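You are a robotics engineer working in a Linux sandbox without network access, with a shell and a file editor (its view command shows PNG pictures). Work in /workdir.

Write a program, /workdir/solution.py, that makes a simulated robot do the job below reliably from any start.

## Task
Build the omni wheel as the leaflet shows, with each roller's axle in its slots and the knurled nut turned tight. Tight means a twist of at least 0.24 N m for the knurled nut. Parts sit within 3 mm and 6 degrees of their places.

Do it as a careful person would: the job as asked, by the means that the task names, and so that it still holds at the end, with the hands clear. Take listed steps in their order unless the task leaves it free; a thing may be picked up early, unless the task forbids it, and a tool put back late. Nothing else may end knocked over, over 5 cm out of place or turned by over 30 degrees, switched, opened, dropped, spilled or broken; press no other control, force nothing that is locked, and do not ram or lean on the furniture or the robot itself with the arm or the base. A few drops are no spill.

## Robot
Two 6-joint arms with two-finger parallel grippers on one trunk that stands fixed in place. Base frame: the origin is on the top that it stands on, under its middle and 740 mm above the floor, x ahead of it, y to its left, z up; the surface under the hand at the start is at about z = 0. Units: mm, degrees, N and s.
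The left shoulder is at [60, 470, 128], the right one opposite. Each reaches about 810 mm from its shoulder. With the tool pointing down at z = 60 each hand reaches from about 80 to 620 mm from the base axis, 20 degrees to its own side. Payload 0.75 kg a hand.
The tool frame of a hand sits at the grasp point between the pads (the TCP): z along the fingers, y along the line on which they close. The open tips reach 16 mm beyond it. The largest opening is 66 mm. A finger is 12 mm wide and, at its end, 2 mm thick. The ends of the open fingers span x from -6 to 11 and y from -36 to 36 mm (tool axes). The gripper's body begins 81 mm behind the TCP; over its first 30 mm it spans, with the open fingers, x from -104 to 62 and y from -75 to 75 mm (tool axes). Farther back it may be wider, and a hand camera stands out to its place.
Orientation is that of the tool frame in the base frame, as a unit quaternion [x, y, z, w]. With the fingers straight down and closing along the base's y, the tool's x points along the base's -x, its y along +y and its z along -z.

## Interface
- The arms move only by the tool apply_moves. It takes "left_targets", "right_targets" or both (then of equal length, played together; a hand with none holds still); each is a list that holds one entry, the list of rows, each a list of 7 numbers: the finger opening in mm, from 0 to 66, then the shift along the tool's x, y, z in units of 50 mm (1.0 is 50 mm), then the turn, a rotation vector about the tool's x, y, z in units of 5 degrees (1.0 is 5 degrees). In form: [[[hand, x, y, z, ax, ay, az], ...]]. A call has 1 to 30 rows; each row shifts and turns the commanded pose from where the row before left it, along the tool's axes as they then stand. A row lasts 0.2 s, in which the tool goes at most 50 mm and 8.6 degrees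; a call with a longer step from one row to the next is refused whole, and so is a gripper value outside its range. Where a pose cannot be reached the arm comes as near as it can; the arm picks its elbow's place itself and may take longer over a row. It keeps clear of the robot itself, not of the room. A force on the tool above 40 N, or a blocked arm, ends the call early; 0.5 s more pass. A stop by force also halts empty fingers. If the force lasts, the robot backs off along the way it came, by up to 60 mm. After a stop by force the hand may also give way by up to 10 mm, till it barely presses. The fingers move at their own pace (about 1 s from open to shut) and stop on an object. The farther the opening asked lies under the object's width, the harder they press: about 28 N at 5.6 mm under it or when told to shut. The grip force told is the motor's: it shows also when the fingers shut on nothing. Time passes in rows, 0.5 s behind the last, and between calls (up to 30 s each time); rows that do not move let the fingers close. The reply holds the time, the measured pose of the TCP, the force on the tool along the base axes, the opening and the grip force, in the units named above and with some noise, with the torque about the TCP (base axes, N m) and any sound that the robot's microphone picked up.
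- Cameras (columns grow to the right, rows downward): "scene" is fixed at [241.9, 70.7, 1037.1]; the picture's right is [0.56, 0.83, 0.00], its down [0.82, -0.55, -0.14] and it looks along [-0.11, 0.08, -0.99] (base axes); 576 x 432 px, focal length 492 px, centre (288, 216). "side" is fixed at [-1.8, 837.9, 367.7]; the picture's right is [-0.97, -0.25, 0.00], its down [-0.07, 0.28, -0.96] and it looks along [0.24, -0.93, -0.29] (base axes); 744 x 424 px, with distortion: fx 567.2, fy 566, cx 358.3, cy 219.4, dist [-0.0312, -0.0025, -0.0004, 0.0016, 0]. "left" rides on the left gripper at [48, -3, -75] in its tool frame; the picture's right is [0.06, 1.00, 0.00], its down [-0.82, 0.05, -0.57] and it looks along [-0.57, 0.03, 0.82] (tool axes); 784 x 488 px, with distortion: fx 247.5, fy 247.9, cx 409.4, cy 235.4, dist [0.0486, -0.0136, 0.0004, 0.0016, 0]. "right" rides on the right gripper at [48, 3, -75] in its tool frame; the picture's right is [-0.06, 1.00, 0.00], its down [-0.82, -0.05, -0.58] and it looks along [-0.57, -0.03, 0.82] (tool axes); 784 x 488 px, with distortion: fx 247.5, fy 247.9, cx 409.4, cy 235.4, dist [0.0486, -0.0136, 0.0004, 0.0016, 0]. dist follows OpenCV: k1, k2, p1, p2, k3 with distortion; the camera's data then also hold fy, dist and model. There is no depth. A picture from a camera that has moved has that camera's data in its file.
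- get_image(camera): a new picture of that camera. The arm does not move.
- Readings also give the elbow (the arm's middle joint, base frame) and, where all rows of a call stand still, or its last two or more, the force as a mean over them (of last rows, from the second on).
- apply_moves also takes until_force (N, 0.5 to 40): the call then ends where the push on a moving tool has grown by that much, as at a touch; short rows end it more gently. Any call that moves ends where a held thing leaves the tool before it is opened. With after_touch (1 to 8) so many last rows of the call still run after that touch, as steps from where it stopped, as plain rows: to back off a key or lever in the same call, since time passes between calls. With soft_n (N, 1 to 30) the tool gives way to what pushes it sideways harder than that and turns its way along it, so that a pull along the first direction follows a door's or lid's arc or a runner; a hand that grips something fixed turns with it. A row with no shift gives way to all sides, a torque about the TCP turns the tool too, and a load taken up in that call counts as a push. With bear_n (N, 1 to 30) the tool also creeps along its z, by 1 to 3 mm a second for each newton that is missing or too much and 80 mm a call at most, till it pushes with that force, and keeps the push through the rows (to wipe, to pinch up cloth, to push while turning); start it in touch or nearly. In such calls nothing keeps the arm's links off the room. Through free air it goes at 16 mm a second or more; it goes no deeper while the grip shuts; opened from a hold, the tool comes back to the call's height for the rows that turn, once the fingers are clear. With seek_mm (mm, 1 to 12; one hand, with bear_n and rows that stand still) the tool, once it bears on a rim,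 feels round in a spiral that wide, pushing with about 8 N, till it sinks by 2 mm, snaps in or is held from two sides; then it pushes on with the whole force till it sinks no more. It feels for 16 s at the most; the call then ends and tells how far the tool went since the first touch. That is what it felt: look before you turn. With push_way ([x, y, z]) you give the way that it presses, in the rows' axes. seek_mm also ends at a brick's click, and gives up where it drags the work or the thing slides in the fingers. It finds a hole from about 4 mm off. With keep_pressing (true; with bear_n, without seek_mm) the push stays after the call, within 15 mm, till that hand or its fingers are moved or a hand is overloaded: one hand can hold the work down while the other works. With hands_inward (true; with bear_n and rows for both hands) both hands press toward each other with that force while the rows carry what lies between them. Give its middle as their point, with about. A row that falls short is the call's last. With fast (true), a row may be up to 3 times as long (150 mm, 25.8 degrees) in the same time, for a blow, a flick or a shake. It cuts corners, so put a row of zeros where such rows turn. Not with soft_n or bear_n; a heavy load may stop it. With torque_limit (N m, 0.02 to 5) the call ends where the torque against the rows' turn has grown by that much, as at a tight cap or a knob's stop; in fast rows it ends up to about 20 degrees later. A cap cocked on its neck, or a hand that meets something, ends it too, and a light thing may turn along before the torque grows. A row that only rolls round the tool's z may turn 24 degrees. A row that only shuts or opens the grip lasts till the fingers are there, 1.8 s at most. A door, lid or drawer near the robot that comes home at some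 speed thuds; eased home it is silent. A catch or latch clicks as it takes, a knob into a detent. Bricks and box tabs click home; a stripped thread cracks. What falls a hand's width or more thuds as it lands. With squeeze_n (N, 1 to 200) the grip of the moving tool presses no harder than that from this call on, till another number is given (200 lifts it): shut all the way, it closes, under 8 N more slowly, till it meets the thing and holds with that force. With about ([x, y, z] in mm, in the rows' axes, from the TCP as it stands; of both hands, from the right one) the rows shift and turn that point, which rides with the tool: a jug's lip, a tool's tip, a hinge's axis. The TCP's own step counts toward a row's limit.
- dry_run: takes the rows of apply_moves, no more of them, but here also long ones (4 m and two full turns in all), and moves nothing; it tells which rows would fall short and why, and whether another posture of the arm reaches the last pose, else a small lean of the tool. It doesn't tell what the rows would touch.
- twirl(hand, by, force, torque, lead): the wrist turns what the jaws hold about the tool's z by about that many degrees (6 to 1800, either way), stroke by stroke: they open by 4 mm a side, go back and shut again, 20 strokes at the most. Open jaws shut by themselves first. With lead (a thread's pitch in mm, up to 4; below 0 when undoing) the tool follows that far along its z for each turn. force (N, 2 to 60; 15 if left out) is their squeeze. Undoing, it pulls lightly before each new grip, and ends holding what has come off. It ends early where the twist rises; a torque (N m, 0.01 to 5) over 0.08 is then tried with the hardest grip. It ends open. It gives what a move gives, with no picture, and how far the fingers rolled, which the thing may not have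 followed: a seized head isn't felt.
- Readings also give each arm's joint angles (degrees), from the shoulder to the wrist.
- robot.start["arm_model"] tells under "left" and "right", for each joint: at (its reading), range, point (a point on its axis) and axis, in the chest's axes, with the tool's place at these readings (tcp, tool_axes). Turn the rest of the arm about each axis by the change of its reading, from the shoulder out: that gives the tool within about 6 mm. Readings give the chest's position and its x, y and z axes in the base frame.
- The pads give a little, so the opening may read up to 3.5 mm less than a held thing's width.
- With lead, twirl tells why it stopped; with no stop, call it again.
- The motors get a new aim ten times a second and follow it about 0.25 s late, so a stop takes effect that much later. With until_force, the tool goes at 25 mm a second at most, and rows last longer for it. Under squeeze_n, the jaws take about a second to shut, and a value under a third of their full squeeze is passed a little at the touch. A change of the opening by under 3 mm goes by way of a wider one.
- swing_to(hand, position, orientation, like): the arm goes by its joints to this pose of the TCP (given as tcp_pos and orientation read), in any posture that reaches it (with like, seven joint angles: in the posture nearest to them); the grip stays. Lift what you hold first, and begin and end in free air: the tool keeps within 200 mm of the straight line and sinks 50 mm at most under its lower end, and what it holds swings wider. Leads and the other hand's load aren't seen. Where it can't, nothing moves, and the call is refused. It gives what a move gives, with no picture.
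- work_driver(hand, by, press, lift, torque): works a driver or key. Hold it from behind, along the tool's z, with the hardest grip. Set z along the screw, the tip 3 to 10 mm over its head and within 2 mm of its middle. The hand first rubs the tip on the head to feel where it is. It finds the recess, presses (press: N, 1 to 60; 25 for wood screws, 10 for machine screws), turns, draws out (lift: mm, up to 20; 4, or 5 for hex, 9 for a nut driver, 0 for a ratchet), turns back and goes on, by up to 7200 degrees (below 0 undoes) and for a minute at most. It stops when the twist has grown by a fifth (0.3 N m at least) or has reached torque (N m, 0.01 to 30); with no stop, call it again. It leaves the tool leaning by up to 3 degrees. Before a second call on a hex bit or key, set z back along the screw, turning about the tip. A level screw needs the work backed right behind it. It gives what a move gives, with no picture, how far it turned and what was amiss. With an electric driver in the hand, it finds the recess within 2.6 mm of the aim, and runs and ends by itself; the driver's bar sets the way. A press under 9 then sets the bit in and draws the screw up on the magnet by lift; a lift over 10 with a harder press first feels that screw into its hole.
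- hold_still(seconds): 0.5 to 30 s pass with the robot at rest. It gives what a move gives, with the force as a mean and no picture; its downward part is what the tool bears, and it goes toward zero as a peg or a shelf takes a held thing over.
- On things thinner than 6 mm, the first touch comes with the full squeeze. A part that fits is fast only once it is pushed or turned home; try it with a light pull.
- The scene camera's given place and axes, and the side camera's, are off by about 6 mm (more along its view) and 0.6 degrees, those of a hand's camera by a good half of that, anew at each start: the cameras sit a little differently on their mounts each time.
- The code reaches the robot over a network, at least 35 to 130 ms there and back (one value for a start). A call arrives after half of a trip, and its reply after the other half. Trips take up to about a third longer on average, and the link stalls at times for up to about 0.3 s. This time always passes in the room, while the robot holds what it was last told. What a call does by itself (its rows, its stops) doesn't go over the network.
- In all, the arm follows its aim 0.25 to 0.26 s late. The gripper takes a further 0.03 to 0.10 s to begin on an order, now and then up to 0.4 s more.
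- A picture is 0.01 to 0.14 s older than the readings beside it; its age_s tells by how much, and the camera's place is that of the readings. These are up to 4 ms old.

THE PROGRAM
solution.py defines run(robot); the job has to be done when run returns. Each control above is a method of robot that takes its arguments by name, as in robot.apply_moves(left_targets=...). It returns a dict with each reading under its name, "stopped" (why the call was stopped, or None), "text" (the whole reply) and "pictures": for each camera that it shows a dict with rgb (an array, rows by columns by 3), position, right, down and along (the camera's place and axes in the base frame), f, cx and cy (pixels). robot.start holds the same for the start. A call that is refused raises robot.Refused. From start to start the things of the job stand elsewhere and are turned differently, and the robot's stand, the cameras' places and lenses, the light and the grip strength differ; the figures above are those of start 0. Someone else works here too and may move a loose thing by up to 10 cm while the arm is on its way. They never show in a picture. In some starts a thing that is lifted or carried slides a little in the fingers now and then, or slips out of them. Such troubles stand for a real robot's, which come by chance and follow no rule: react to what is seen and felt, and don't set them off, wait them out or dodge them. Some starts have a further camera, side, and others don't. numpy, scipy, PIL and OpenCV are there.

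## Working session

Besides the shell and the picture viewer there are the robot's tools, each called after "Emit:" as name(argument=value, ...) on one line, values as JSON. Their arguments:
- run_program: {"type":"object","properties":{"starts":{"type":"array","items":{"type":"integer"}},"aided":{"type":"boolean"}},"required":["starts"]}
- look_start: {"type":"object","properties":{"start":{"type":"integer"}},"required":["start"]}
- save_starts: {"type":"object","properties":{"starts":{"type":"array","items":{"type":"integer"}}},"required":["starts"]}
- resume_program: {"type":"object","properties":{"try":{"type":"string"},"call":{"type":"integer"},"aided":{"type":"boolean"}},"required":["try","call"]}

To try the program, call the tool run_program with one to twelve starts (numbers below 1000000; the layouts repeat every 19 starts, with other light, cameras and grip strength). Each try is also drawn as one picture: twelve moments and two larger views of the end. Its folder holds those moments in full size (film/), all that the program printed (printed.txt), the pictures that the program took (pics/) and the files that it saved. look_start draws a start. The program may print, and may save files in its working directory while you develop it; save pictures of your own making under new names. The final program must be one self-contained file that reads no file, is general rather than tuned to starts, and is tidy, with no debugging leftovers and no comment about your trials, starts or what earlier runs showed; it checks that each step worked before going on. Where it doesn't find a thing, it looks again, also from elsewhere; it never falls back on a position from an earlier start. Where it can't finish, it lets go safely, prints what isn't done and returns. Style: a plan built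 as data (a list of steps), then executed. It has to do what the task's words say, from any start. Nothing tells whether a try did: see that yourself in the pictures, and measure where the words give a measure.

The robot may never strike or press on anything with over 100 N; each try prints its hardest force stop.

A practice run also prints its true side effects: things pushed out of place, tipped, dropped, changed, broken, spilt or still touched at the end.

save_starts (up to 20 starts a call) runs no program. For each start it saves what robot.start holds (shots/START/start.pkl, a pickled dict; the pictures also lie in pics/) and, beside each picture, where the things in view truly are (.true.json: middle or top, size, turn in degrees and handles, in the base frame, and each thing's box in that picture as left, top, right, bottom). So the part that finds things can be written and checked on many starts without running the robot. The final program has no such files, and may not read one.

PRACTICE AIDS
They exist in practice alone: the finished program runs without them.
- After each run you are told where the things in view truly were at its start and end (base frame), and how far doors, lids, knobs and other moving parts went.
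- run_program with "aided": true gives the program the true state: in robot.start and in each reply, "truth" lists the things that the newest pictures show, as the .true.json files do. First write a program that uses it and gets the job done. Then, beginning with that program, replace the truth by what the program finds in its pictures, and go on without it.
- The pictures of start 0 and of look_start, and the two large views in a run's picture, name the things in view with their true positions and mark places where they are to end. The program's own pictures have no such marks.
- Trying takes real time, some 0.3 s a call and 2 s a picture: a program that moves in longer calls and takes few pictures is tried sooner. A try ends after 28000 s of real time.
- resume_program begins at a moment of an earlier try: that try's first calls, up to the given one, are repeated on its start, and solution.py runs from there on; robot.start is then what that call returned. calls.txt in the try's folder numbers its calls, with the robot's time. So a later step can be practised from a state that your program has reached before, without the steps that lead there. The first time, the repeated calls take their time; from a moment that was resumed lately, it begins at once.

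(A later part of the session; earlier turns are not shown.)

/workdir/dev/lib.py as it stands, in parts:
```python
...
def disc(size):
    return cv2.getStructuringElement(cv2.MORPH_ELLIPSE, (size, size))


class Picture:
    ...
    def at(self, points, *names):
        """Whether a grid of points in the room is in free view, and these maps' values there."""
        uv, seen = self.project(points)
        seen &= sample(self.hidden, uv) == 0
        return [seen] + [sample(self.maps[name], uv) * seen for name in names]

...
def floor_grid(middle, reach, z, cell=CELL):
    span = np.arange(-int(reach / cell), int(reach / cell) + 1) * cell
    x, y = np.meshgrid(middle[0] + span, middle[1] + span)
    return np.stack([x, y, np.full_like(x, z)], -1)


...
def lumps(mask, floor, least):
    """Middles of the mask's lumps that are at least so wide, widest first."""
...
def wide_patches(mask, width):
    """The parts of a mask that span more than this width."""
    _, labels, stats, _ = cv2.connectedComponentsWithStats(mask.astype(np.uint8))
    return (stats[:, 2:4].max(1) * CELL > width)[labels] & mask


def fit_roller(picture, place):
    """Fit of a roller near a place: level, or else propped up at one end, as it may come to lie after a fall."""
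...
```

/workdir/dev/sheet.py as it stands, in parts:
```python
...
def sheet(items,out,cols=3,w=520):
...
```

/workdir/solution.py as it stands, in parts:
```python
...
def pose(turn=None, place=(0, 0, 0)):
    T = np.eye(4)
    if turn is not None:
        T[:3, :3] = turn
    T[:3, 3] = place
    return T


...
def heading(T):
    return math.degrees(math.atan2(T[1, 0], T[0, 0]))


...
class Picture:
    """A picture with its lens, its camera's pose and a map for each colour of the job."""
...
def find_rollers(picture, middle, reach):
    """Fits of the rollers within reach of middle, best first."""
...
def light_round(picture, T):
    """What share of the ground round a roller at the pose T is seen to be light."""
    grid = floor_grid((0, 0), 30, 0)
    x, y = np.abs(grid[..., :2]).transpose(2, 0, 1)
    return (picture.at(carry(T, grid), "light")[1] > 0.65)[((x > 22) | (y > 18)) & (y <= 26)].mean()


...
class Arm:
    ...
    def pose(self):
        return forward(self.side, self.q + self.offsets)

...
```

Emit:
run_program(starts=[414,416,424,425,426,427,428,429,430,431,432,433], aided=false)

```text
start 414: the program ran to its end; ended at 839 s after 497 calls; force stops 0; side effects: none; picture: runs/043_start414/film.png
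truly, at the start (base frame, mm): lower hub middle [364.0, -10.0, 23.0], turned 20.0 degrees; roller middle [212.0, 102.0, 12.0], turned -135.0 degrees; roller middle [265.0, 263.0, 17.0], turned 26.0 degrees; roller middle [376.0, 344.0, 12.0], turned -156.0 degrees; roller middle [457.0, 273.0, 12.0], turned 98.0 degrees; roller middle [417.0, 164.0, 12.0], turned 9.0 degrees; roller middle [120.0, 277.0, 12.0], turned 153.0 degrees; upper hub middle [154.0, -130.0, 10.0], turned -141.0 degrees; knurled nut middle [393.0, -280.0, 8.0], turned -116.0 degrees; leaflet middle [591.0, -46.0, 133.0], turned -89.0 degrees; roller holder middle [305.0, 230.0, 10.0], turned -90.0 degrees
truly, at the end (base frame, mm): lower hub middle [346.0, -25.0, 23.0], turned 19.0 degrees; roller middle [395.0, -9.0, 13.0], turned -71.0 degrees; roller middle [337.0, -77.0, 13.0], turned -11.0 degrees; roller middle [297.0, -43.0, 13.0], turned -71.0 degrees; roller middle [306.0, 8.0, 13.0], turned -130.0 degrees; roller middle [356.0, 26.0, 13.0], turned 169.0 degrees; roller middle [386.0, -59.0, 13.0], turned 49.0 degrees; upper hub middle [346.0, -25.0, 26.0], turned -101.0 degrees; knurled nut middle [346.0, -25.0, 43.0], turned 151.0 degrees; roller holder middle [305.0, 230.0, 10.0], turned -90.0 degrees; parts bin middle [590.0, 500.0, 63.0], turned -90.0 degrees; tape measure middle [640.0, -440.0, 33.0], turned -65.0 degrees
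The wheel is built and its nut is tight.

start 416: the program ran to its end; ended at 728 s after 501 calls; force stops 0; side effects: none; picture: runs/043_start416/film.png
truly, at the start (base frame, mm): lower hub middle [247.0, -18.0, 23.0], turned -84.0 degrees; roller middle [2.0, 122.0, 12.0], turned -146.0 degrees; roller middle [349.0, -84.0, 12.0], turned -84.0 degrees; roller middle [68.0, 119.0, 12.0], turned -7.0 degrees; roller middle [283.0, 346.0, 12.0], turned 61.0 degrees; roller middle [120.0, 70.0, 12.0], turned 164.0 degrees; roller middle [435.0, 270.0, 12.0], turned -158.0 degrees; upper hub middle [214.0, -245.0, 10.0], turned -8.0 degrees; knurled nut middle [384.0, -263.0, 8.0], turned 35.0 degrees; leaflet middle [532.0, -10.0, 133.0], turned -89.0 degrees; roller holder middle [255.0, 180.0, 10.0], turned -90.0 degrees; parts bin middle [540.0, 450.0, 63.0], turned -90.0 degrees
truly, at the end (base frame, mm): lower hub middle [245.0, -20.0, 23.0], turned -100.0 degrees; roller middle [205.0, 13.0, 13.0], turned 50.0 degrees; roller middle [236.0, -72.0, 13.0], turned 170.0 degrees; roller middle [294.0, -2.0, 13.0], turned -70.0 degrees; roller middle [254.0, 30.0, 13.0], turned -10.0 degrees; roller middle [285.0, -53.0, 13.0], turned -130.0 degrees; roller middle [196.0, -38.0, 13.0], turned -70.0 degrees; upper hub middle [245.0, -20.0, 26.0], turned -100.0 degrees; knurled nut middle [245.0, -20.0, 43.0], turned 124.0 degrees; parts bin middle [540.0, 450.0, 63.0], turned -90.0 degrees; roller holder middle [255.0, 180.0, 10.0], turned -90.0 degrees; tape measure middle [590.0, -490.0, 33.0], turned -65.0 degrees
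The wheel is built and its nut is tight.

start 424: the program ran to its end; ended at 734 s after 453 calls; force stops 0; side effects: none; picture: runs/043_start424/film.png
truly, at the start (base frame, mm): lower hub middle [209.0, 72.0, 23.0], turned -5.0 degrees; roller middle [65.0, 237.0, 12.0], turned -176.0 degrees; roller middle [296.0, 183.0, 12.0], turned 156.0 degrees; roller middle [229.0, 392.0, 11.0], turned 151.0 degrees; roller middle [88.0, 153.0, 12.0], turned -30.0 degrees; roller middle [371.0, 217.0, 12.0], turned 130.0 degrees; roller middle [431.0, 243.0, 12.0], turned -101.0 degrees; upper hub middle [213.0, -140.0, 10.0], turned -61.0 degrees; knurled nut middle [287.0, -357.0, 8.0], turned 1.0 degrees; leaflet middle [525.0, -48.0, 133.0], turned -80.0 degrees; roller holder middle [255.0, 280.0, 10.0], turned -90.0 degrees; parts bin middle [540.0, 550.0, 63.0], turned -90.0 degrees
truly, at the end (base frame, mm): lower hub middle [225.0, 75.0, 23.0], turned -121.0 degrees; roller middle [251.0, 120.0, 13.0], turned 149.0 degrees; roller middle [250.0, 29.0, 13.0], turned 29.0 degrees; roller middle [198.0, 120.0, 13.0], turned 29.0 degrees; roller middle [276.0, 74.0, 13.0], turned 89.0 degrees; roller middle [198.0, 29.0, 13.0], turned 150.0 degrees; roller middle [172.0, 75.0, 13.0], turned -91.0 degrees; upper hub middle [225.0, 75.0, 26.0], turned 119.0 degrees; knurled nut middle [225.0, 75.0, 43.0], turned -35.0 degrees; roller holder middle [255.0, 280.0, 10.0], turned -90.0 degrees; parts bin middle [540.0, 550.0, 63.0], turned -90.0 degrees; tape measure middle [590.0, -390.0, 33.0], turned -65.0 degrees
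The wheel is built and its nut is tight.

start 425: the program ran to its end; ended at 802 s after 487 calls; force stops 0; side effects: none; picture: runs/043_start425/film.png
truly, at the start (base frame, mm): lower hub middle [334.0, 14.0, 23.0], turned -90.0 degrees; roller middle [421.0, 121.0, 12.0], turned 95.0 degrees; roller middle [161.0, 31.0, 12.0], turned -75.0 degrees; roller middle [444.0, 264.0, 12.0], turned -62.0 degrees; roller middle [104.0, 210.0, 12.0], turned -49.0 degrees; roller middle [232.0, 36.0, 12.0], turned 55.0 degrees; roller middle [311.0, 372.0, 12.0], turned 151.0 degrees; upper hub middle [381.0, -200.0, 10.0], turned -175.0 degrees; knurled nut middle [224.0, -337.0, 8.0], turned -48.0 degrees; leaflet middle [582.0, -13.0, 133.0], turned -90.0 degrees; roller holder middle [305.0, 230.0, 10.0], turned -90.0 degrees
truly, at the end (base frame, mm): lower hub middle [315.0, 31.0, 23.0], turned -113.0 degrees; roller middle [346.0, -11.0, 13.0], turned 37.0 degrees; roller middle [295.0, -18.0, 13.0], turned -23.0 degrees; roller middle [335.0, 79.0, 13.0], turned -23.0 degrees; roller middle [366.0, 37.0, 13.0], turned -83.0 degrees; roller middle [263.0, 24.0, 13.0], turned 97.0 degrees; roller middle [283.0, 72.0, 13.0], turned 37.0 degrees; upper hub middle [314.0, 31.0, 26.0], turned 67.0 degrees; knurled nut middle [315.0, 31.0, 43.0], turned 26.0 degrees; roller holder middle [305.0, 230.0, 10.0], turned -90.0 degrees; parts bin middle [590.0, 500.0, 63.0], turned -90.0 degrees; tape measure middle [640.0, -440.0, 33.0], turned -65.0 degrees
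Setback (lay roller 5 in its slots): the roller is not where it was
The wheel is built and its nut is tight.

start 426: the program ran to its end; ended at 825 s after 535 calls; force stops 0; side effects: none; picture: runs/043_start426/film.png
truly, at the start (base frame, mm): lower hub middle [243.0, -57.0, 23.0], turned 2.0 degrees; roller middle [80.0, -20.0, 12.0], turned -94.0 degrees; roller middle [356.0, 270.0, 12.0], turned -165.0 degrees; roller middle [227.0, 263.0, 12.0], turned -81.0 degrees; roller middle [313.0, 199.0, 12.0], turned 46.0 degrees; roller middle [44.0, 226.0, 19.0], turned -121.0 degrees; roller middle [214.0, 174.0, 12.0], turned -43.0 degrees; upper hub middle [240.0, -260.0, 10.0], turned 63.0 degrees; knurled nut middle [108.0, -346.0, 8.0], turned 128.0 degrees; leaflet middle [463.0, -65.0, 133.0], turned -88.0 degrees; roller holder middle [91.0, 197.0, 10.0], turned -86.0 degrees; parts bin middle [490.0, 450.0, 63.0], turned -90.0 degrees
truly, at the end (base frame, mm): lower hub middle [239.0, -76.0, 23.0], turned -24.0 degrees; roller middle [244.0, -128.0, 13.0], turned -174.0 degrees; roller middle [197.0, -107.0, 13.0], turned -54.0 degrees; roller middle [191.0, -55.0, 13.0], turned -114.0 degrees; roller middle [234.0, -24.0, 13.0], turned -174.0 degrees; roller middle [287.0, -96.0, 13.0], turned -114.0 degrees; roller middle [281.0, -44.0, 13.0], turned -54.0 degrees; upper hub middle [239.0, -76.0, 26.0], turned -24.0 degrees; knurled nut middle [239.0, -76.0, 43.0], turned 96.0 degrees; parts bin middle [490.0, 450.0, 63.0], turned -90.0 degrees; tape measure middle [540.0, -490.0, 33.0], turned -65.0 degrees; roller holder middle [68.0, 195.0, 10.0], turned -88.0 degrees
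The wheel is built and its nut is tight.

start 427: the program ran to its end; ended at 765 s after 522 calls; force stops 0; side effects: none; picture: runs/043_start427/film.png
truly, at the start (base frame, mm): lower hub middle [217.0, 71.0, 23.0], turned -102.0 degrees; roller middle [-4.0, 223.0, 12.0], turned 138.0 degrees; roller middle [390.0, 346.0, 12.0], turned 121.0 degrees; roller middle [313.0, 175.0, 12.0], turned 171.0 degrees; roller middle [94.0, 203.0, 12.0], turned 49.0 degrees; roller middle [348.0, 122.0, 12.0], turned 160.0 degrees; roller middle [79.0, 112.0, 12.0], turned -103.0 degrees; upper hub middle [201.0, -198.0, 10.0], turned 3.0 degrees; knurled nut middle [390.0, -135.0, 8.0], turned -124.0 degrees; roller holder middle [255.0, 280.0, 10.0], turned -90.0 degrees; leaflet middle [550.0, 78.0, 133.0], turned -94.0 degrees; parts bin middle [540.0, 550.0, 63.0], turned -90.0 degrees
truly, at the end (base frame, mm): lower hub middle [209.0, 73.0, 23.0], turned -165.0 degrees; roller middle [196.0, 22.0, 13.0], turned 165.0 degrees; roller middle [171.0, 109.0, 13.0], turned 45.0 degrees; roller middle [246.0, 37.0, 13.0], turned 45.0 degrees; roller middle [222.0, 124.0, 13.0], turned -15.0 degrees; roller middle [259.0, 87.0, 13.0], turned 105.0 degrees; roller middle [158.0, 58.0, 13.0], turned -75.0 degrees; upper hub middle [208.0, 73.0, 26.0], turned 15.0 degrees; knurled nut middle [209.0, 73.0, 43.0], turned 120.0 degrees; roller holder middle [255.0, 280.0, 10.0], turned -90.0 degrees; parts bin middle [540.0, 550.0, 63.0], turned -90.0 degrees; tape measure middle [590.0, -390.0, 33.0], turned -65.0 degrees
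Setback (give the lower hub room): the fingers did not close on the lower hub
The wheel is built and its nut is tight.

start 428: the program ran to its end; ended at 741 s after 464 calls; force stops 0; side effects: none; picture: runs/043_start428/film.png
truly, at the start (base frame, mm): lower hub middle [194.0, -27.0, 23.0], turned -135.0 degrees; roller middle [389.0, 184.0, 12.0], turned 121.0 degrees; roller middle [248.0, 285.0, 12.0], turned -162.0 degrees; roller middle [204.0, 148.0, 17.0], turned 32.0 degrees; roller middle [48.0, 234.0, 12.0], turned -38.0 degrees; roller middle [422.0, 251.0, 12.0], turned 26.0 degrees; roller middle [130.0, 143.0, 12.0], turned 96.0 degrees; upper hub middle [253.0, -263.0, 10.0], turned -141.0 degrees; knurled nut middle [55.0, -168.0, 8.0], turned 67.0 degrees; roller holder middle [255.0, 180.0, 10.0], turned -90.0 degrees; leaflet middle [501.0, -128.0, 133.0], turned -81.0 degrees; parts bin middle [540.0, 450.0, 63.0], turned -90.0 degrees
truly, at the end (base frame, mm): lower hub middle [191.0, -42.0, 23.0], turned -144.0 degrees; roller middle [197.0, -94.0, 13.0], turned 6.0 degrees; roller middle [239.0, -63.0, 13.0], turned -114.0 degrees; roller middle [149.0, -73.0, 13.0], turned -54.0 degrees; roller middle [185.0, 10.0, 13.0], turned -173.0 degrees; roller middle [144.0, -21.0, 13.0], turned 66.0 degrees; roller middle [232.0, -10.0, 13.0], turned 127.0 degrees; upper hub middle [191.0, -42.0, 26.0], turned 156.0 degrees; knurled nut middle [191.0, -42.0, 43.0], turned 123.0 degrees; parts bin middle [540.0, 450.0, 63.0], turned -90.0 degrees; roller holder middle [255.0, 180.0, 10.0], turned -90.0 degrees; tape measure middle [590.0, -490.0, 33.0], turned -65.0 degrees; leaflet middle [501.0, -128.0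, 133.0], turned -81.0 degrees
The wheel is built and its nut is tight.

start 429: the program ran to its end; ended at 917 s after 587 calls; force stops 0; side effects: none; picture: runs/043_start429/film.png
truly, at the start (base frame, mm): lower hub middle [303.0, 5.0, 23.0], turned -115.0 degrees; roller middle [276.0, 316.0, 12.0], turned -142.0 degrees; roller middle [85.0, -30.0, 12.0], turned 122.0 degrees; roller middle [456.0, 246.0, 12.0], turned 14.0 degrees; roller middle [72.0, 274.0, 12.0], turned 168.0 degrees; roller middle [177.0, 70.0, 12.0], turned -98.0 degrees; roller middle [388.0, 155.0, 12.0], turned -9.0 degrees; upper hub middle [275.0, -174.0, 10.0], turned 98.0 degrees; knurled nut middle [185.0, -373.0, 8.0], turned -140.0 degrees; leaflet middle [531.0, -131.0, 133.0], turned -88.0 degrees; roller holder middle [255.0, 180.0, 10.0], turned -90.0 degrees; parts bin middle [540.0, 450.0, 63.0], turned -90.0 degrees
truly, at the end (base frame, mm): lower hub middle [305.0, 19.0, 23.0], turned 173.0 degrees; roller middle [336.0, 60.0, 13.0], turned 143.0 degrees; roller middle [273.0, -23.0, 13.0], turned -37.0 degrees; roller middle [326.0, -29.0, 13.0], turned -157.0 degrees; roller middle [253.0, 24.0, 13.0], turned 83.0 degrees; roller middle [284.0, 66.0, 13.0], turned -157.0 degrees; roller middle [357.0, 13.0, 13.0], turned -97.0 degrees; upper hub middle [305.0, 19.0, 26.0], turned -67.0 degrees; knurled nut middle [305.0, 19.0, 43.0], turned -3.0 degrees; parts bin middle [540.0, 450.0, 63.0], turned -90.0 degrees; roller holder middle [255.0, 180.0, 10.0], turned -90.0 degrees; tape measure middle [590.0, -490.0, 33.0], turned -65.0 degrees
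Setback (lay roller 5 in its slots): the fingers did not close on the roller
Setback (start the nut): stopped in row 6 (right hand): the held thing left the tool; the commanded pose is now the measured one
The wheel is built and its nut is tight.

start 430: the program ran to its end; ended at 891 s after 562 calls; force stops 0; side effects: none; picture: runs/043_start430/film.png
truly, at the start (base frame, mm): lower hub middle [252.0, 77.0, 23.0], turned -87.0 degrees; roller middle [104.0, 341.0, 12.0], turned 91.0 degrees; roller middle [368.0, 73.0, 12.0], turned -172.0 degrees; roller middle [360.0, 124.0, 12.0], turned -153.0 degrees; roller middle [125.0, 172.0, 12.0], turned -53.0 degrees; roller middle [172.0, 373.0, 12.0], turned -85.0 degrees; roller middle [494.0, 308.0, 12.0], turned 95.0 degrees; upper hub middle [257.0, -146.0, 10.0], turned 158.0 degrees; knurled nut middle [58.0, -265.0, 8.0], turned -12.0 degrees; roller holder middle [255.0, 280.0, 10.0], turned -90.0 degrees; leaflet middle [537.0, -10.0, 133.0], turned -95.0 degrees
truly, at the end (base frame, mm): lower hub middle [237.0, 65.0, 23.0], turned -121.0 degrees; roller middle [186.0, 65.0, 13.0], turned 90.0 degrees; roller middle [263.0, 110.0, 13.0], turned 150.0 degrees; roller middle [290.0, 65.0, 13.0], turned 89.0 degrees; roller middle [212.0, 110.0, 13.0], turned -150.0 degrees; roller middle [212.0, 20.0, 13.0], turned -30.0 degrees; roller middle [264.0, 20.0, 13.0], turned -150.0 degrees; upper hub middle [237.0, 65.0, 26.0], turned 59.0 degrees; knurled nut middle [237.0, 65.0, 43.0], turned -91.0 degrees; roller holder middle [255.0, 280.0, 10.0], turned -90.0 degrees; parts bin middle [540.0, 550.0, 63.0], turned -90.0 degrees; tape measure middle [590.0, -390.0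, 33.0], turned -65.0 degrees
Setback (start the nut): stopped in row 3 (right hand): the held thing left the tool; the commanded pose is now the measured one
The wheel is built and its nut is tight.

start 431: the program ran to its end; ended at 748 s after 460 calls; force stops 0; side effects: none; picture: runs/043_start431/film.png
truly, at the start (base frame, mm): lower hub middle [305.0, 20.0, 23.0], turned -78.0 degrees; roller middle [512.0, 216.0, 12.0], turned 179.0 degrees; roller middle [190.0, 205.0, 12.0], turned -32.0 degrees; roller middle [339.0, 126.0, 12.0], turned -99.0 degrees; roller middle [182.0, -1.0, 12.0], turned -75.0 degrees; roller middle [202.0, 324.0, 12.0], turned 80.0 degrees; roller middle [432.0, 200.0, 12.0], turned 90.0 degrees; upper hub middle [309.0, -154.0, 10.0], turned -174.0 degrees; knurled nut middle [389.0, -297.0, 8.0], turned 173.0 degrees; roller holder middle [305.0, 230.0, 10.0], turned -90.0 degrees; leaflet middle [572.0, -45.0, 133.0], turned -94.0 degrees; parts bin middle [590.0, 500.0, 63.0], turned -90.0 degrees
truly, at the end (base frame, mm): lower hub middle [311.0, 25.0, 23.0], turned -168.0 degrees; roller middle [276.0, 62.0, 13.0], turned -138.0 degrees; roller middle [361.0, 36.0, 13.0], turned -77.0 degrees; roller middle [346.0, -13.0, 13.0], turned -138.0 degrees; roller middle [327.0, 74.0, 13.0], turned 162.0 degrees; roller middle [260.0, 13.0, 13.0], turned 102.0 degrees; roller middle [296.0, -25.0, 13.0], turned 162.0 degrees; upper hub middle [311.0, 25.0, 26.0], turned -168.0 degrees; knurled nut middle [311.0, 25.0, 43.0], turned 2.0 degrees; roller holder middle [305.0, 230.0, 10.0], turned -90.0 degrees; parts bin middle [590.0, 500.0, 63.0], turned -90.0 degrees; tape measure middle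 [640.0, -440.0, 33.0], turned -65.0 degrees
The wheel is built and its nut is tight.

start 432: the program ran to its end; ended at 1125 s after 663 calls; force stops 0; side effects: none; picture: runs/043_start432/film.png
truly, at the start (base frame, mm): lower hub middle [312.0, -129.0, 23.0], turned 5.0 degrees; roller middle [298.0, 237.0, 12.0], turned -59.0 degrees; roller middle [116.0, 146.0, 12.0], turned 119.0 degrees; roller middle [148.0, 26.0, 12.0], turned 89.0 degrees; roller middle [515.0, 190.0, 12.0], turned 169.0 degrees; roller middle [455.0, -40.0, 12.0], turned 147.0 degrees; roller middle [191.0, 191.0, 12.0], turned 96.0 degrees; upper hub middle [310.0, -369.0, 10.0], turned 112.0 degrees; knurled nut middle [168.0, -243.0, 8.0], turned 170.0 degrees; roller holder middle [305.0, 130.0, 10.0], turned -90.0 degrees; leaflet middle [604.0, -73.0, 133.0], turned -88.0 degrees; parts bin middle [590.0, 400.0, 63.0], turned -90.0 degrees
truly, at the end (base frame, mm): lower hub middle [269.0, -179.0, 23.0], turned 146.0 degrees; roller middle [222.0, -202.0, 13.0], turned -64.0 degrees; roller middle [225.0, -150.0, 13.0], turned 56.0 degrees; roller middle [272.0, -127.0, 13.0], turned 176.0 degrees; roller middle [266.0, -231.0, 13.0], turned -4.0 degrees; roller middle [316.0, -156.0, 13.0], turned 116.0 degrees; roller middle [313.0, -208.0, 13.0], turned -124.0 degrees; upper hub middle [269.0, -179.0, 26.0], turned -154.0 degrees; knurled nut middle [269.0, -179.0, 43.0], turned -10.0 degrees; parts bin middle [590.0, 400.0, 63.0], turned -90.0 degrees; roller holder middle [305.0, 130.0, 10.0], turned -90.0 degrees; tape measure middle [640.0, -540.0, 33.0], turned -65.0 degrees
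Setback (run the nut down): the wheel is not where it was
The wheel is built and its nut is tight.

start 433: the program ran to its end; ended at 870 s after 541 calls; force stops 0; side effects: none; picture: runs/043_start433/film.png
truly, at the start (base frame, mm): lower hub middle [364.0, -10.0, 23.0], turned 20.0 degrees; roller middle [212.0, 102.0, 12.0], turned -135.0 degrees; roller middle [265.0, 263.0, 17.0], turned 26.0 degrees; roller middle [376.0, 344.0, 12.0], turned -156.0 degrees; roller middle [458.0, 273.0, 12.0], turned 98.0 degrees; roller middle [418.0, 164.0, 12.0], turned 9.0 degrees; roller middle [120.0, 277.0, 12.0], turned 153.0 degrees; upper hub middle [154.0, -130.0, 10.0], turned -141.0 degrees; knurled nut middle [393.0, -280.0, 8.0], turned -116.0 degrees; roller holder middle [305.0, 230.0, 10.0], turned -90.0 degrees; leaflet middle [591.0, -46.0, 133.0], turned -89.0 degrees; parts bin middle [590.0, 500.0, 63.0], turned -90.0 degrees
truly, at the end (base frame, mm): lower hub middle [333.0, -26.0, 23.0], turned -41.0 degrees; roller middle [284.0, -44.0, 13.0], turned -71.0 degrees; roller middle [324.0, -78.0, 13.0], turned -11.0 degrees; roller middle [343.0, 24.0, 13.0], turned -12.0 degrees; roller middle [382.0, -10.0, 13.0], turned 109.0 degrees; roller middle [373.0, -61.0, 13.0], turned 49.0 degrees; roller middle [294.0, 8.0, 13.0], turned 49.0 degrees; upper hub middle [333.0, -26.0, 26.0], turned 19.0 degrees; knurled nut middle [333.0, -26.0, 43.0], turned -91.0 degrees; roller holder middle [305.0, 230.0, 10.0], turned -90.0 degrees; parts bin middle [590.0, 500.0, 63.0], turned -90.0 degrees; tape measure middle [640.0, -440.0, 33.0], turned -65.0 degrees
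The wheel is built and its nut is tight.
```

```bash
cd /workdir; cp solution.py keep/solution_043.py; ls runs/043_start432 | head; ls runs/043_start432/pics | wc -l; head -c 1500 runs/043_start432/calls.txt; cat dev/sheet.py
```

```text
calls.txt
film
film.png
pics
printed.txt
solution.py
218
1 1.4 s swing_to
2 4.0 s apply_moves
3 7.2 s apply_moves
4 8.0 s swing_to
5 10.6 s apply_moves
6 13.7 s apply_moves
7 13.8 s get_image
8 18.4 s apply_moves
9 18.5 s get_image
10 21.1 s apply_moves
11 23.5 s apply_moves
12 23.6 s get_image
13 26.2 s apply_moves
14 32.3 s apply_moves
15 32.4 s get_image
16 34.6 s apply_moves
17 34.7 s get_image
18 39.1 s apply_moves
19 39.2 s get_image
20 42.3 s apply_moves
21 42.4 s get_image
22 46.5 s apply_moves
23 46.6 s get_image
24 51.1 s apply_moves
25 51.2 s get_image
26 57.1 s apply_moves
27 60.7 s apply_moves
28 60.8 s get_image
29 63.3 s apply_moves
30 63.4 s get_image
31 67.9 s apply_moves
32 68.0 s get_image
33 70.9 s apply_moves
34 71.0 s get_image
35 75.2 s apply_moves
36 75.2 s get_image
37 80.0 s apply_moves
38 80.1 s get_image
39 84.6 s apply_moves
40 84.7 s get_image
41 91.7 s apply_moves
42 92.0 s get_image
43 94.1 s dry_run
44 94.2 s dry_run
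45 94.3 s dry_run
46 96.9 s apply_moves
47 97.0 s get_image
48 99.2 s dry_run
49 100.8 s apply_moves
50 102.6 s apply_moves
51 104.0 s apply_moves
52 105.5 s apply_moves
53 106.5 s apply_moves
54 107.9 s apply_moves
55 109.5 s apply_moves
56 110.9 s apply_moves
57 112.1 s apply_moves
58 114.5 s apply_moves
59 116.1 s apply_moves
60 116.2 s get_image
61 121.3 s apply_moves
62 121.4 s get_image
63 122.9 s apply_moves
64 123.0 s get_image
65 124.6 s apply_moves
66 125.8 s apply_moves
67 127.0 s apply_moves
68 128.0 s apply_moves
69 129.0 s apply_moves
70 130.2 s apply_moves
71 131.2 s applfrom PIL import Image, ImageDraw
import glob,os
def sheet(items,out,cols=3,w=520):
    ims=[]
    for d,n in items:
        f=glob.glob('/workdir/runs/%s/pics/%03d_*.png'%(d,n))[0]
        m=Image.open(f).convert('RGB'); m=m.resize((w,int(m.size[1]*w/m.size[0]))); ImageDraw.Draw(m).text((4,4),'%s %s'%(d,os.path.basename(f)),fill='yellow'); ims.append(m)
    h=max(m.size[1] for m in ims)
    o=Image.new('RGB',(w*cols,h*((len(ims)+cols-1)//cols)))
    for i,m in enumerate(ims): o.paste(m,(i%cols*w,i//cols*h))
    o.save(out)
```

View /workdir/runs/043_start432/film.png

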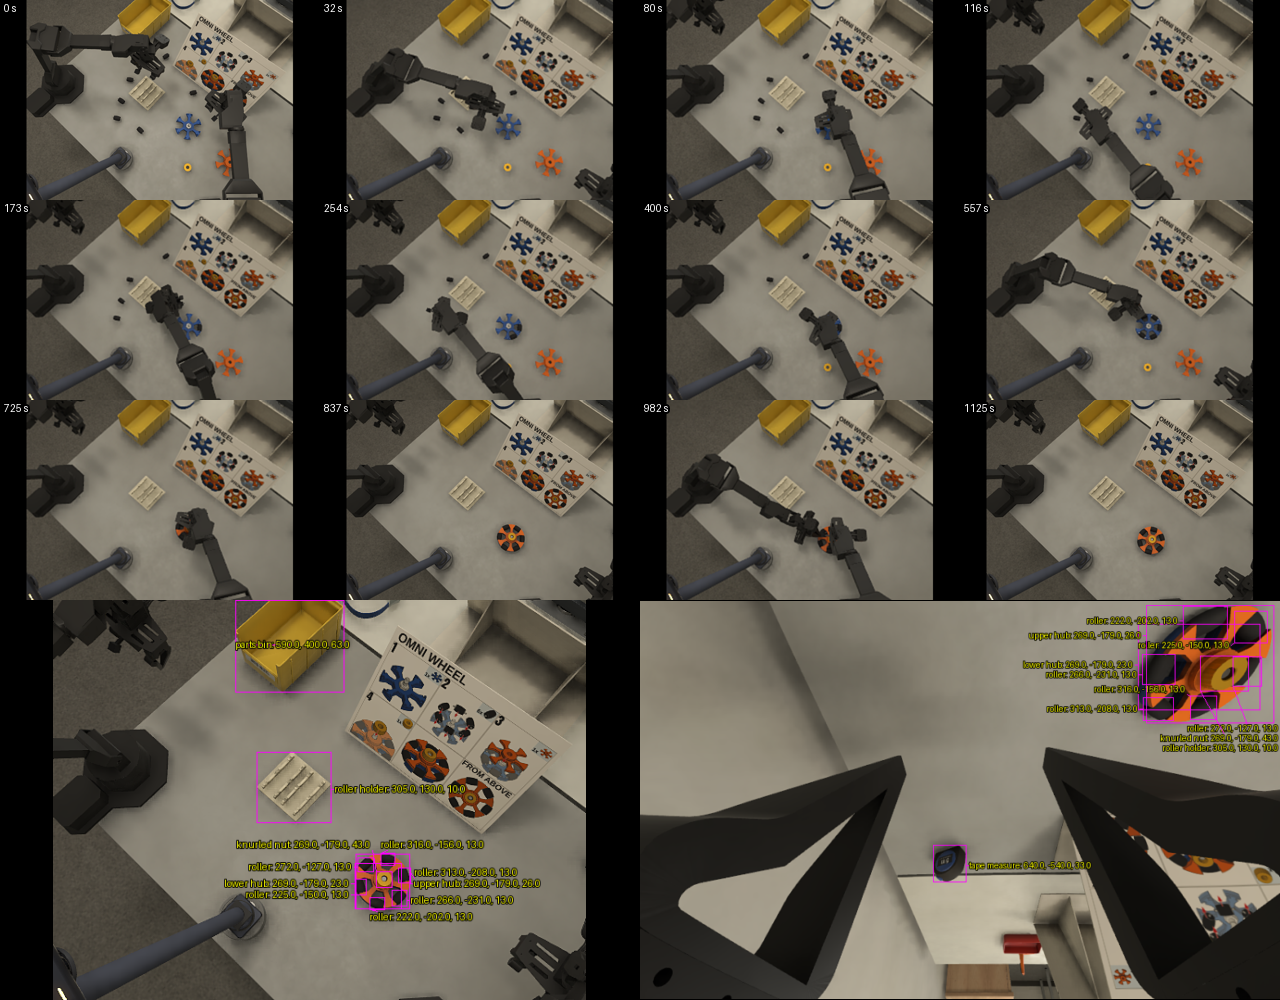

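```bash
cd /workdir; awk '$2>690 && $2<880' runs/043_start432/calls.txt | grep -n get_image | awk '{print $1,$2}' | tr '\n' ';'; echo; ls runs/043_start432/pics | grep png | tail -50 | tr '\n' ' '; grep -c get_image runs/043_start432/calls.txt
```

```text
3:405 693.8;6:408 702.0;8:410 704.3;18:420 718.8;20:422 722.3;27:429 731.0;33:435 739.8;35:437 743.2;41:443 752.0;43:445 755.5;50:452 764.1;56:458 772.8;58:460 776.3;65:467 784.7;71:473 793.7;73:475 797.1;79:481 805.9;81:483 809.3;89:491 818.6;95:497 828.3;99:501 836.7;101:503 841.9;103:505 848.1;109:511 855.2;115:517 863.9;117:519 865.9;124:526 875.0;
338_right.png 343_left.png 354_left.png 356_left.png 368_right.png 381_right.png 385_right.png 387_right.png 398_right.png 401_right.png 403_right.png 415_right.png 417_right.png 421_right.png 437_right.png 439_right.png 451_right.png 454_right.png 456_right.png 466_right.png 468_right.png 476_right.png 482_right.png 484_right.png 490_right.png 492_right.png 500_right.png 506_right.png 508_right.png 515_right.png 521_right.png 523_right.png 530_right.png 532_right.png 540_right.png 546_right.png 550_scene.png 552_right.png 554_right.png 560_right.png 566_right.png 568_right.png 575_right.png 615_right.png 617_right.png 624_right.png 663_right.png 665_right.png 673_right.png 712_right.png 105
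```

```bash
cd /workdir; python3 -c "
import sys; sys.path.insert(0,'dev')
from sheet import sheet
d='043_start432'
sheet([(d,n) for n in (468,476,484,492,500,508,515,523,532,540,546,552,554,560,568,575)],'v/s432.png',4,392)"
```

```text
(no output)
```

View /workdir/v/s432.png

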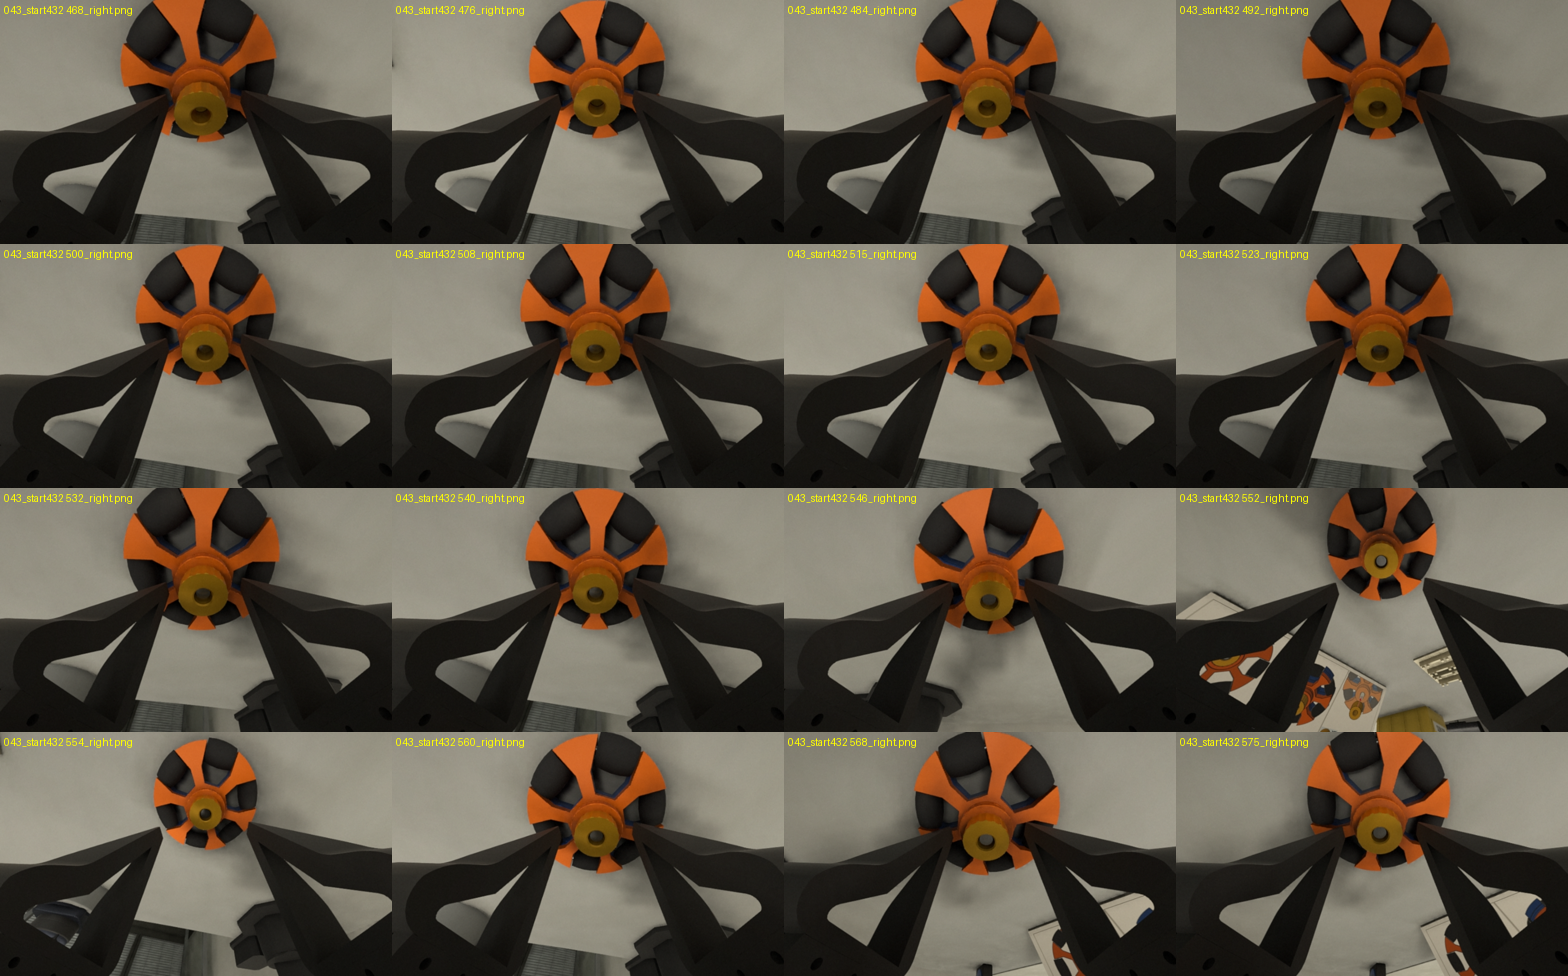

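```bash
cd /workdir; cat runs/042_start417/printed.txt; ls runs/042_start417/pics | grep png | awk -F_ '$1>235 && $1<335' | tr '\n' ' '; python3 -c "
import sys; sys.path.insert(0,'dev')
from sheet import sheet
d='042_start417'
sheet([(d,n) for n in (253,255,316,318)],'v/s417.png',2,700)"
```

```text
Setback (lay roller 6 in its slots): the roller is not where it was
Setback (lay roller 6 in its slots): no roller is to be seen
The wheel is built and its nut is tight.
246_left.png 253_left.png 255_scene.png 257_left.png 259_scene.png 261_left.png 263_left.png 265_left.png 267_left.png 271_right.png 273_right.png 275_right.png 277_right.png 281_left.png 283_left.png 285_left.png 288_right.png 291_right.png 293_right.png 296_left.png 298_left.png 300_left.png 303_left.png 307_right.png 309_right.png 311_right.png 314_right.png 316_scene.png 318_left.png 327_left.png 332_left.png 
```

View /workdir/v/s417.png

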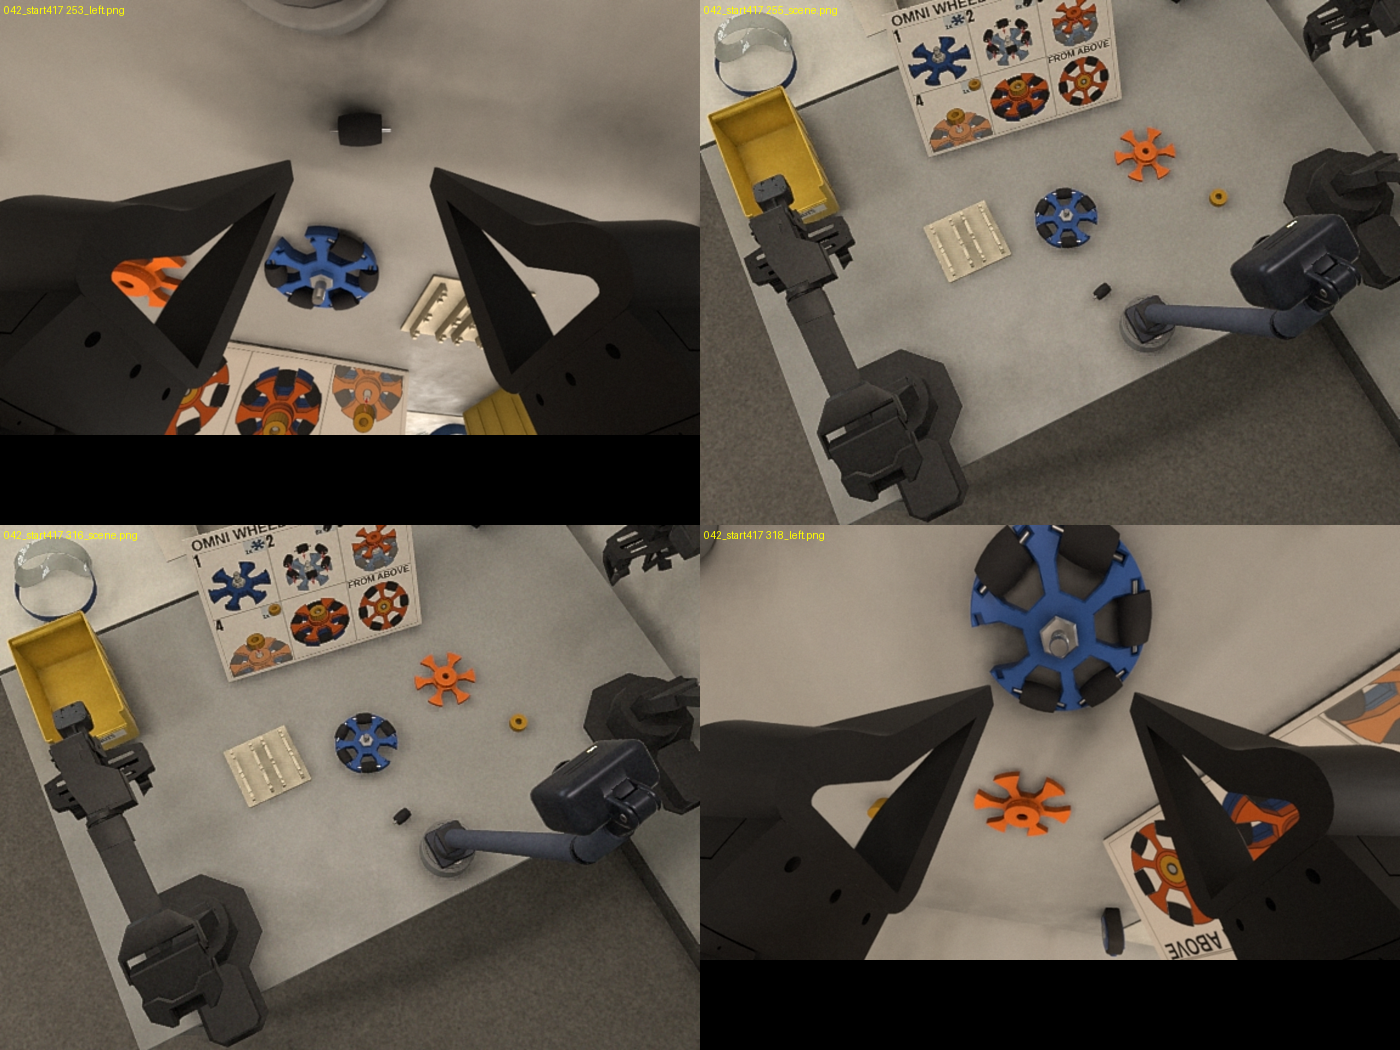

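```bash
cd /workdir; cat runs/042_start417/pics/253_left.json; echo; cat dev/u.py | head -40; cat > dev/t_417.py <<'E'
import sys,json,numpy as np
sys.path.insert(0,'/workdir')
from PIL import Image
import solution as S
def load(f):
    d=json.load(open(f.replace('.png','.json'))); d['rgb']=np.array(Image.open(f).convert('RGB')); return d
D='/workdir/runs/042_start417/pics/'
p=S.Picture(load(D+'255_scene.png'))
for f in S.find_rollers(p,S.TABLE_MIDDLE,S.TABLE_REACH): print('scene',f.pose[:3,3].round(1),round(S.heading(f.pose)),f.count,round(f.share,2),round(S.light_round(p,f.pose),2))
p=S.Picture(load(D+'253_left.png'))
print(p.camera.round(2))
for f in S.find_rollers(p,(90,30),120): print('hand',f.pose[:3,3].round(1),round(S.heading(f.pose)),f.count,round(f.share,2))
E
python3 dev/t_417.py
```

```text
{"position": [59.1, 39.6, 165.6], "right": [-0.2558, 0.9667, 0.0154], "down": [0.7726, 0.1948, 0.6043], "along": [0.5811, 0.1665, -0.7966], "f": 247.5, "cx": 409.4, "cy": 235.4, "fy": 247.9, "dist": [0.0486, -0.0136, 0.0004, 0.0016, 0], "model": "radial", "age_s": 0.043}
import sys, pickle, glob, json, time
sys.path.insert(0,'/workdir/dev')
from lib import *
np.set_printoptions(precision=2, suppress=True, linewidth=190)
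def draw(pic, items, sc=2, crop=None, gamma=0.8):
    im = (255*(pic.image/255.)**gamma).astype(np.uint8)[..., ::-1].copy()
    im = cv2.resize(im, None, fx=sc, fy=sc, interpolation=cv2.INTER_CUBIC)
    cols=[(0,255,0),(0,0,255),(255,255,0),(255,0,255),(0,255,255)]
    for k,it in enumerate(items):
        shape, T = it[:2]
        p, uv, out = outline(pic, inv(pic.camera)@T, shape)
        for u in uv: cv2.circle(im, tuple(np.round(((u+.5)*sc-.5)).astype(int)), 0 if sc<3 else 1, cols[k%5], -1)
    if crop: im = im[crop[1]*sc:crop[3]*sc, crop[0]*sc:crop[2]*sc]
    return im
def tile(ims, cols):
    h=max(i.shape[0] for i in ims); w=max(i.shape[1] for i in ims)
    ims=[np.pad(i,((0,h-i.shape[0]),(0,w-i.shape[1]),(0,0))) for i in ims]
    while len(ims)%cols: ims.append(ims[0]*0)
    return np.vstack([np.hstack(ims[i:i+cols]) for i in range(0,len(ims),cols)])
def truth(st):
    th={}
    for f in glob.glob(f'/workdir/shots/{st}/pics/*.true.json'):
        for t in json.load(open(f))['things']: th[(t['name'],tuple(t['centre']))]=t
    return list(th.values())
from PIL import Image
def load(run, call):
    """picture (with fingers hidden) and log entry of a call"""
    d = glob.glob(f'/workdir/runs/{run}')[0]
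    L = pickle.load(open(d + '/log.pkl', 'rb'))
    i, e = next((i, e) for i, e in enumerate(L) if e[0] == call)
    F = sorted((f for f in glob.glob(f'{d}/pics/*.png') if '/000_' not in f), key=lambda f: int(f.split('/')[-1].split('_')[0]))
    f = F[i]; assert f.endswith(e[1] + '.png'), (f, len(F), len(L))
    data = json.load(open(f[:-4] + '.json')); data = data.get('camera', data)
    data['rgb'] = np.array(Image.open(f).convert('RGB'))
    if e[1] == 'scene': return Picture(data), e
    p = Picture(data, e[3] @ e[4]); p.hide(fingers(e[5]), e[3])
    return p, e
scene [303.9  21.   13. ] 68 15 1.0 0.84
scene [91.8 47.4 13. ] 102 16 1.0 1.0
scene [208.1  57.5  13. ] 71 14 0.93 0.82
scene [295.3  73.2  13. ] 131 13 0.87 0.84
scene [263.1 -10.8  13. ] 5 12 0.8 0.84
scene [521.5  49.4  13. ] 39 11 0.79 0.72
scene [ -68.8 -367.4   13. ] 87 13 0.76 0.01
scene [-111.5 -433.5   13. ] 8 11 0.73 0.0
scene [504.    6.9  13. ] 93 10 0.71 0.8
scene [522.  -79.8  13. ] 78 9 0.69 0.93
scene [-19.5 -11.8  13. ] 90 11 0.69 0.1
scene [ -97.7 -302.8   13. ] 103 11 0.65 0.0
scene [704.5 -83.4  13. ] 94 9 0.64 0.94
scene [251.3  89.2  13. ] -3 10 0.62 0.83
scene [373.6 455.2  13. ] 1 10 0.62 0.63
scene [426.3 465.4  13. ] 87 9 0.6 0.04
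scene [ -80.2 -311.9   13. ] 130 10 0.59 0.02
scene [  6.7 448.3  13. ] 93 10 0.59 0.0
scene [460.9 480.7  13. ] 107 8 0.57 0.42
scene [   1.  -474.5   13. ] 88 9 0.53 0.0
scene [723.7 -37.7  13. ] 73 7 0.5 0.91
scene [424.5 484.1  13. ] 37 9 0.5 0.06
scene [671.7 -71.5  13. ] -19 8 0.5 0.83
scene [527.5 -40.7  13. ] 27 7 0.5 0.8
[[-2.600e-01  7.700e-01  5.800e-01  5.910e+01]
 [ 9.700e-01  1.900e-01  1.700e-01  3.960e+01]
 [ 2.000e-02  6.000e-01 -8.000e-01  1.656e+02]
 [ 0.000e+00  0.000e+00  0.000e+00  1.000e+00]]
hand [224.4  65.8   8.5] 68 29 0.74
```

```bash
cd /workdir; cat >> dev/t_417.py <<'E'
import cv2
floor=S.floor_grid((90,30),150,13.0)
seen,light,black=p.at(floor,'light','black')
light[~seen]=np.median(light[seen])
closed=cv2.morphologyEx(light,cv2.MORPH_CLOSE,S.disc(27))
dark=(light<0.6*closed)&(black>0.3)
d2=cv2.morphologyEx(dark.astype(np.uint8),cv2.MORPH_OPEN,S.disc(7))>0
w=S.wide_patches(d2,150)
o=np.hstack([np.clip(light*180,0,255),np.clip(closed*180,0,255),black*255,dark*255,d2*127+w*128]).astype(np.uint8)
cv2.imwrite('/workdir/v/t417.png',cv2.resize(o,None,fx=2,fy=2,interpolation=cv2.INTER_NEAREST))
for pl in S.lumps(d2&~w,floor,12):
    f=S.fit_roller(p,pl); print('lump',pl,f.pose[:3,3].round(1),round(S.heading(f.pose)),f.count,round(f.share,2))
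E
python3 dev/t_417.py | tail -12
```

```text
lump [226. -26.  13.] [222.9 -25.   14.2] 114 12 0.24
lump [220.  66.  13.] [224.4  65.8   8.5] 68 29 0.74
lump [102.  48.  13.] [103.7  47.1  15.1] 94 28 0.44
lump [132. 128.  13.] [132.8 128.4  14.2] 31 19 0.35
lump [158.  -4.  13.] [158.6  -3.4  14.7] -6 17 0.3
lump [178. 180.  13.] [182.2 184.8  15. ] 52 17 0.35
lump [212. -24.  13.] [214.3 -24.2  12. ] 139 14 0.27
lump [238. -44.  13.] [240.9 -39.5  12.3] 76 9 0.2
lump [206.  64.  13.] [213.7  63.5  13.2] 66 18 0.44
lump [170. 168.  13.] [169.5 162.8  15.6] 69 16 0.31
lump [236. -16.  13.] [236. -16.  13.] 0 0 0.0
lump [232.  74.  13.] [223.8  69.2  12.4] 51 13 0.3
```

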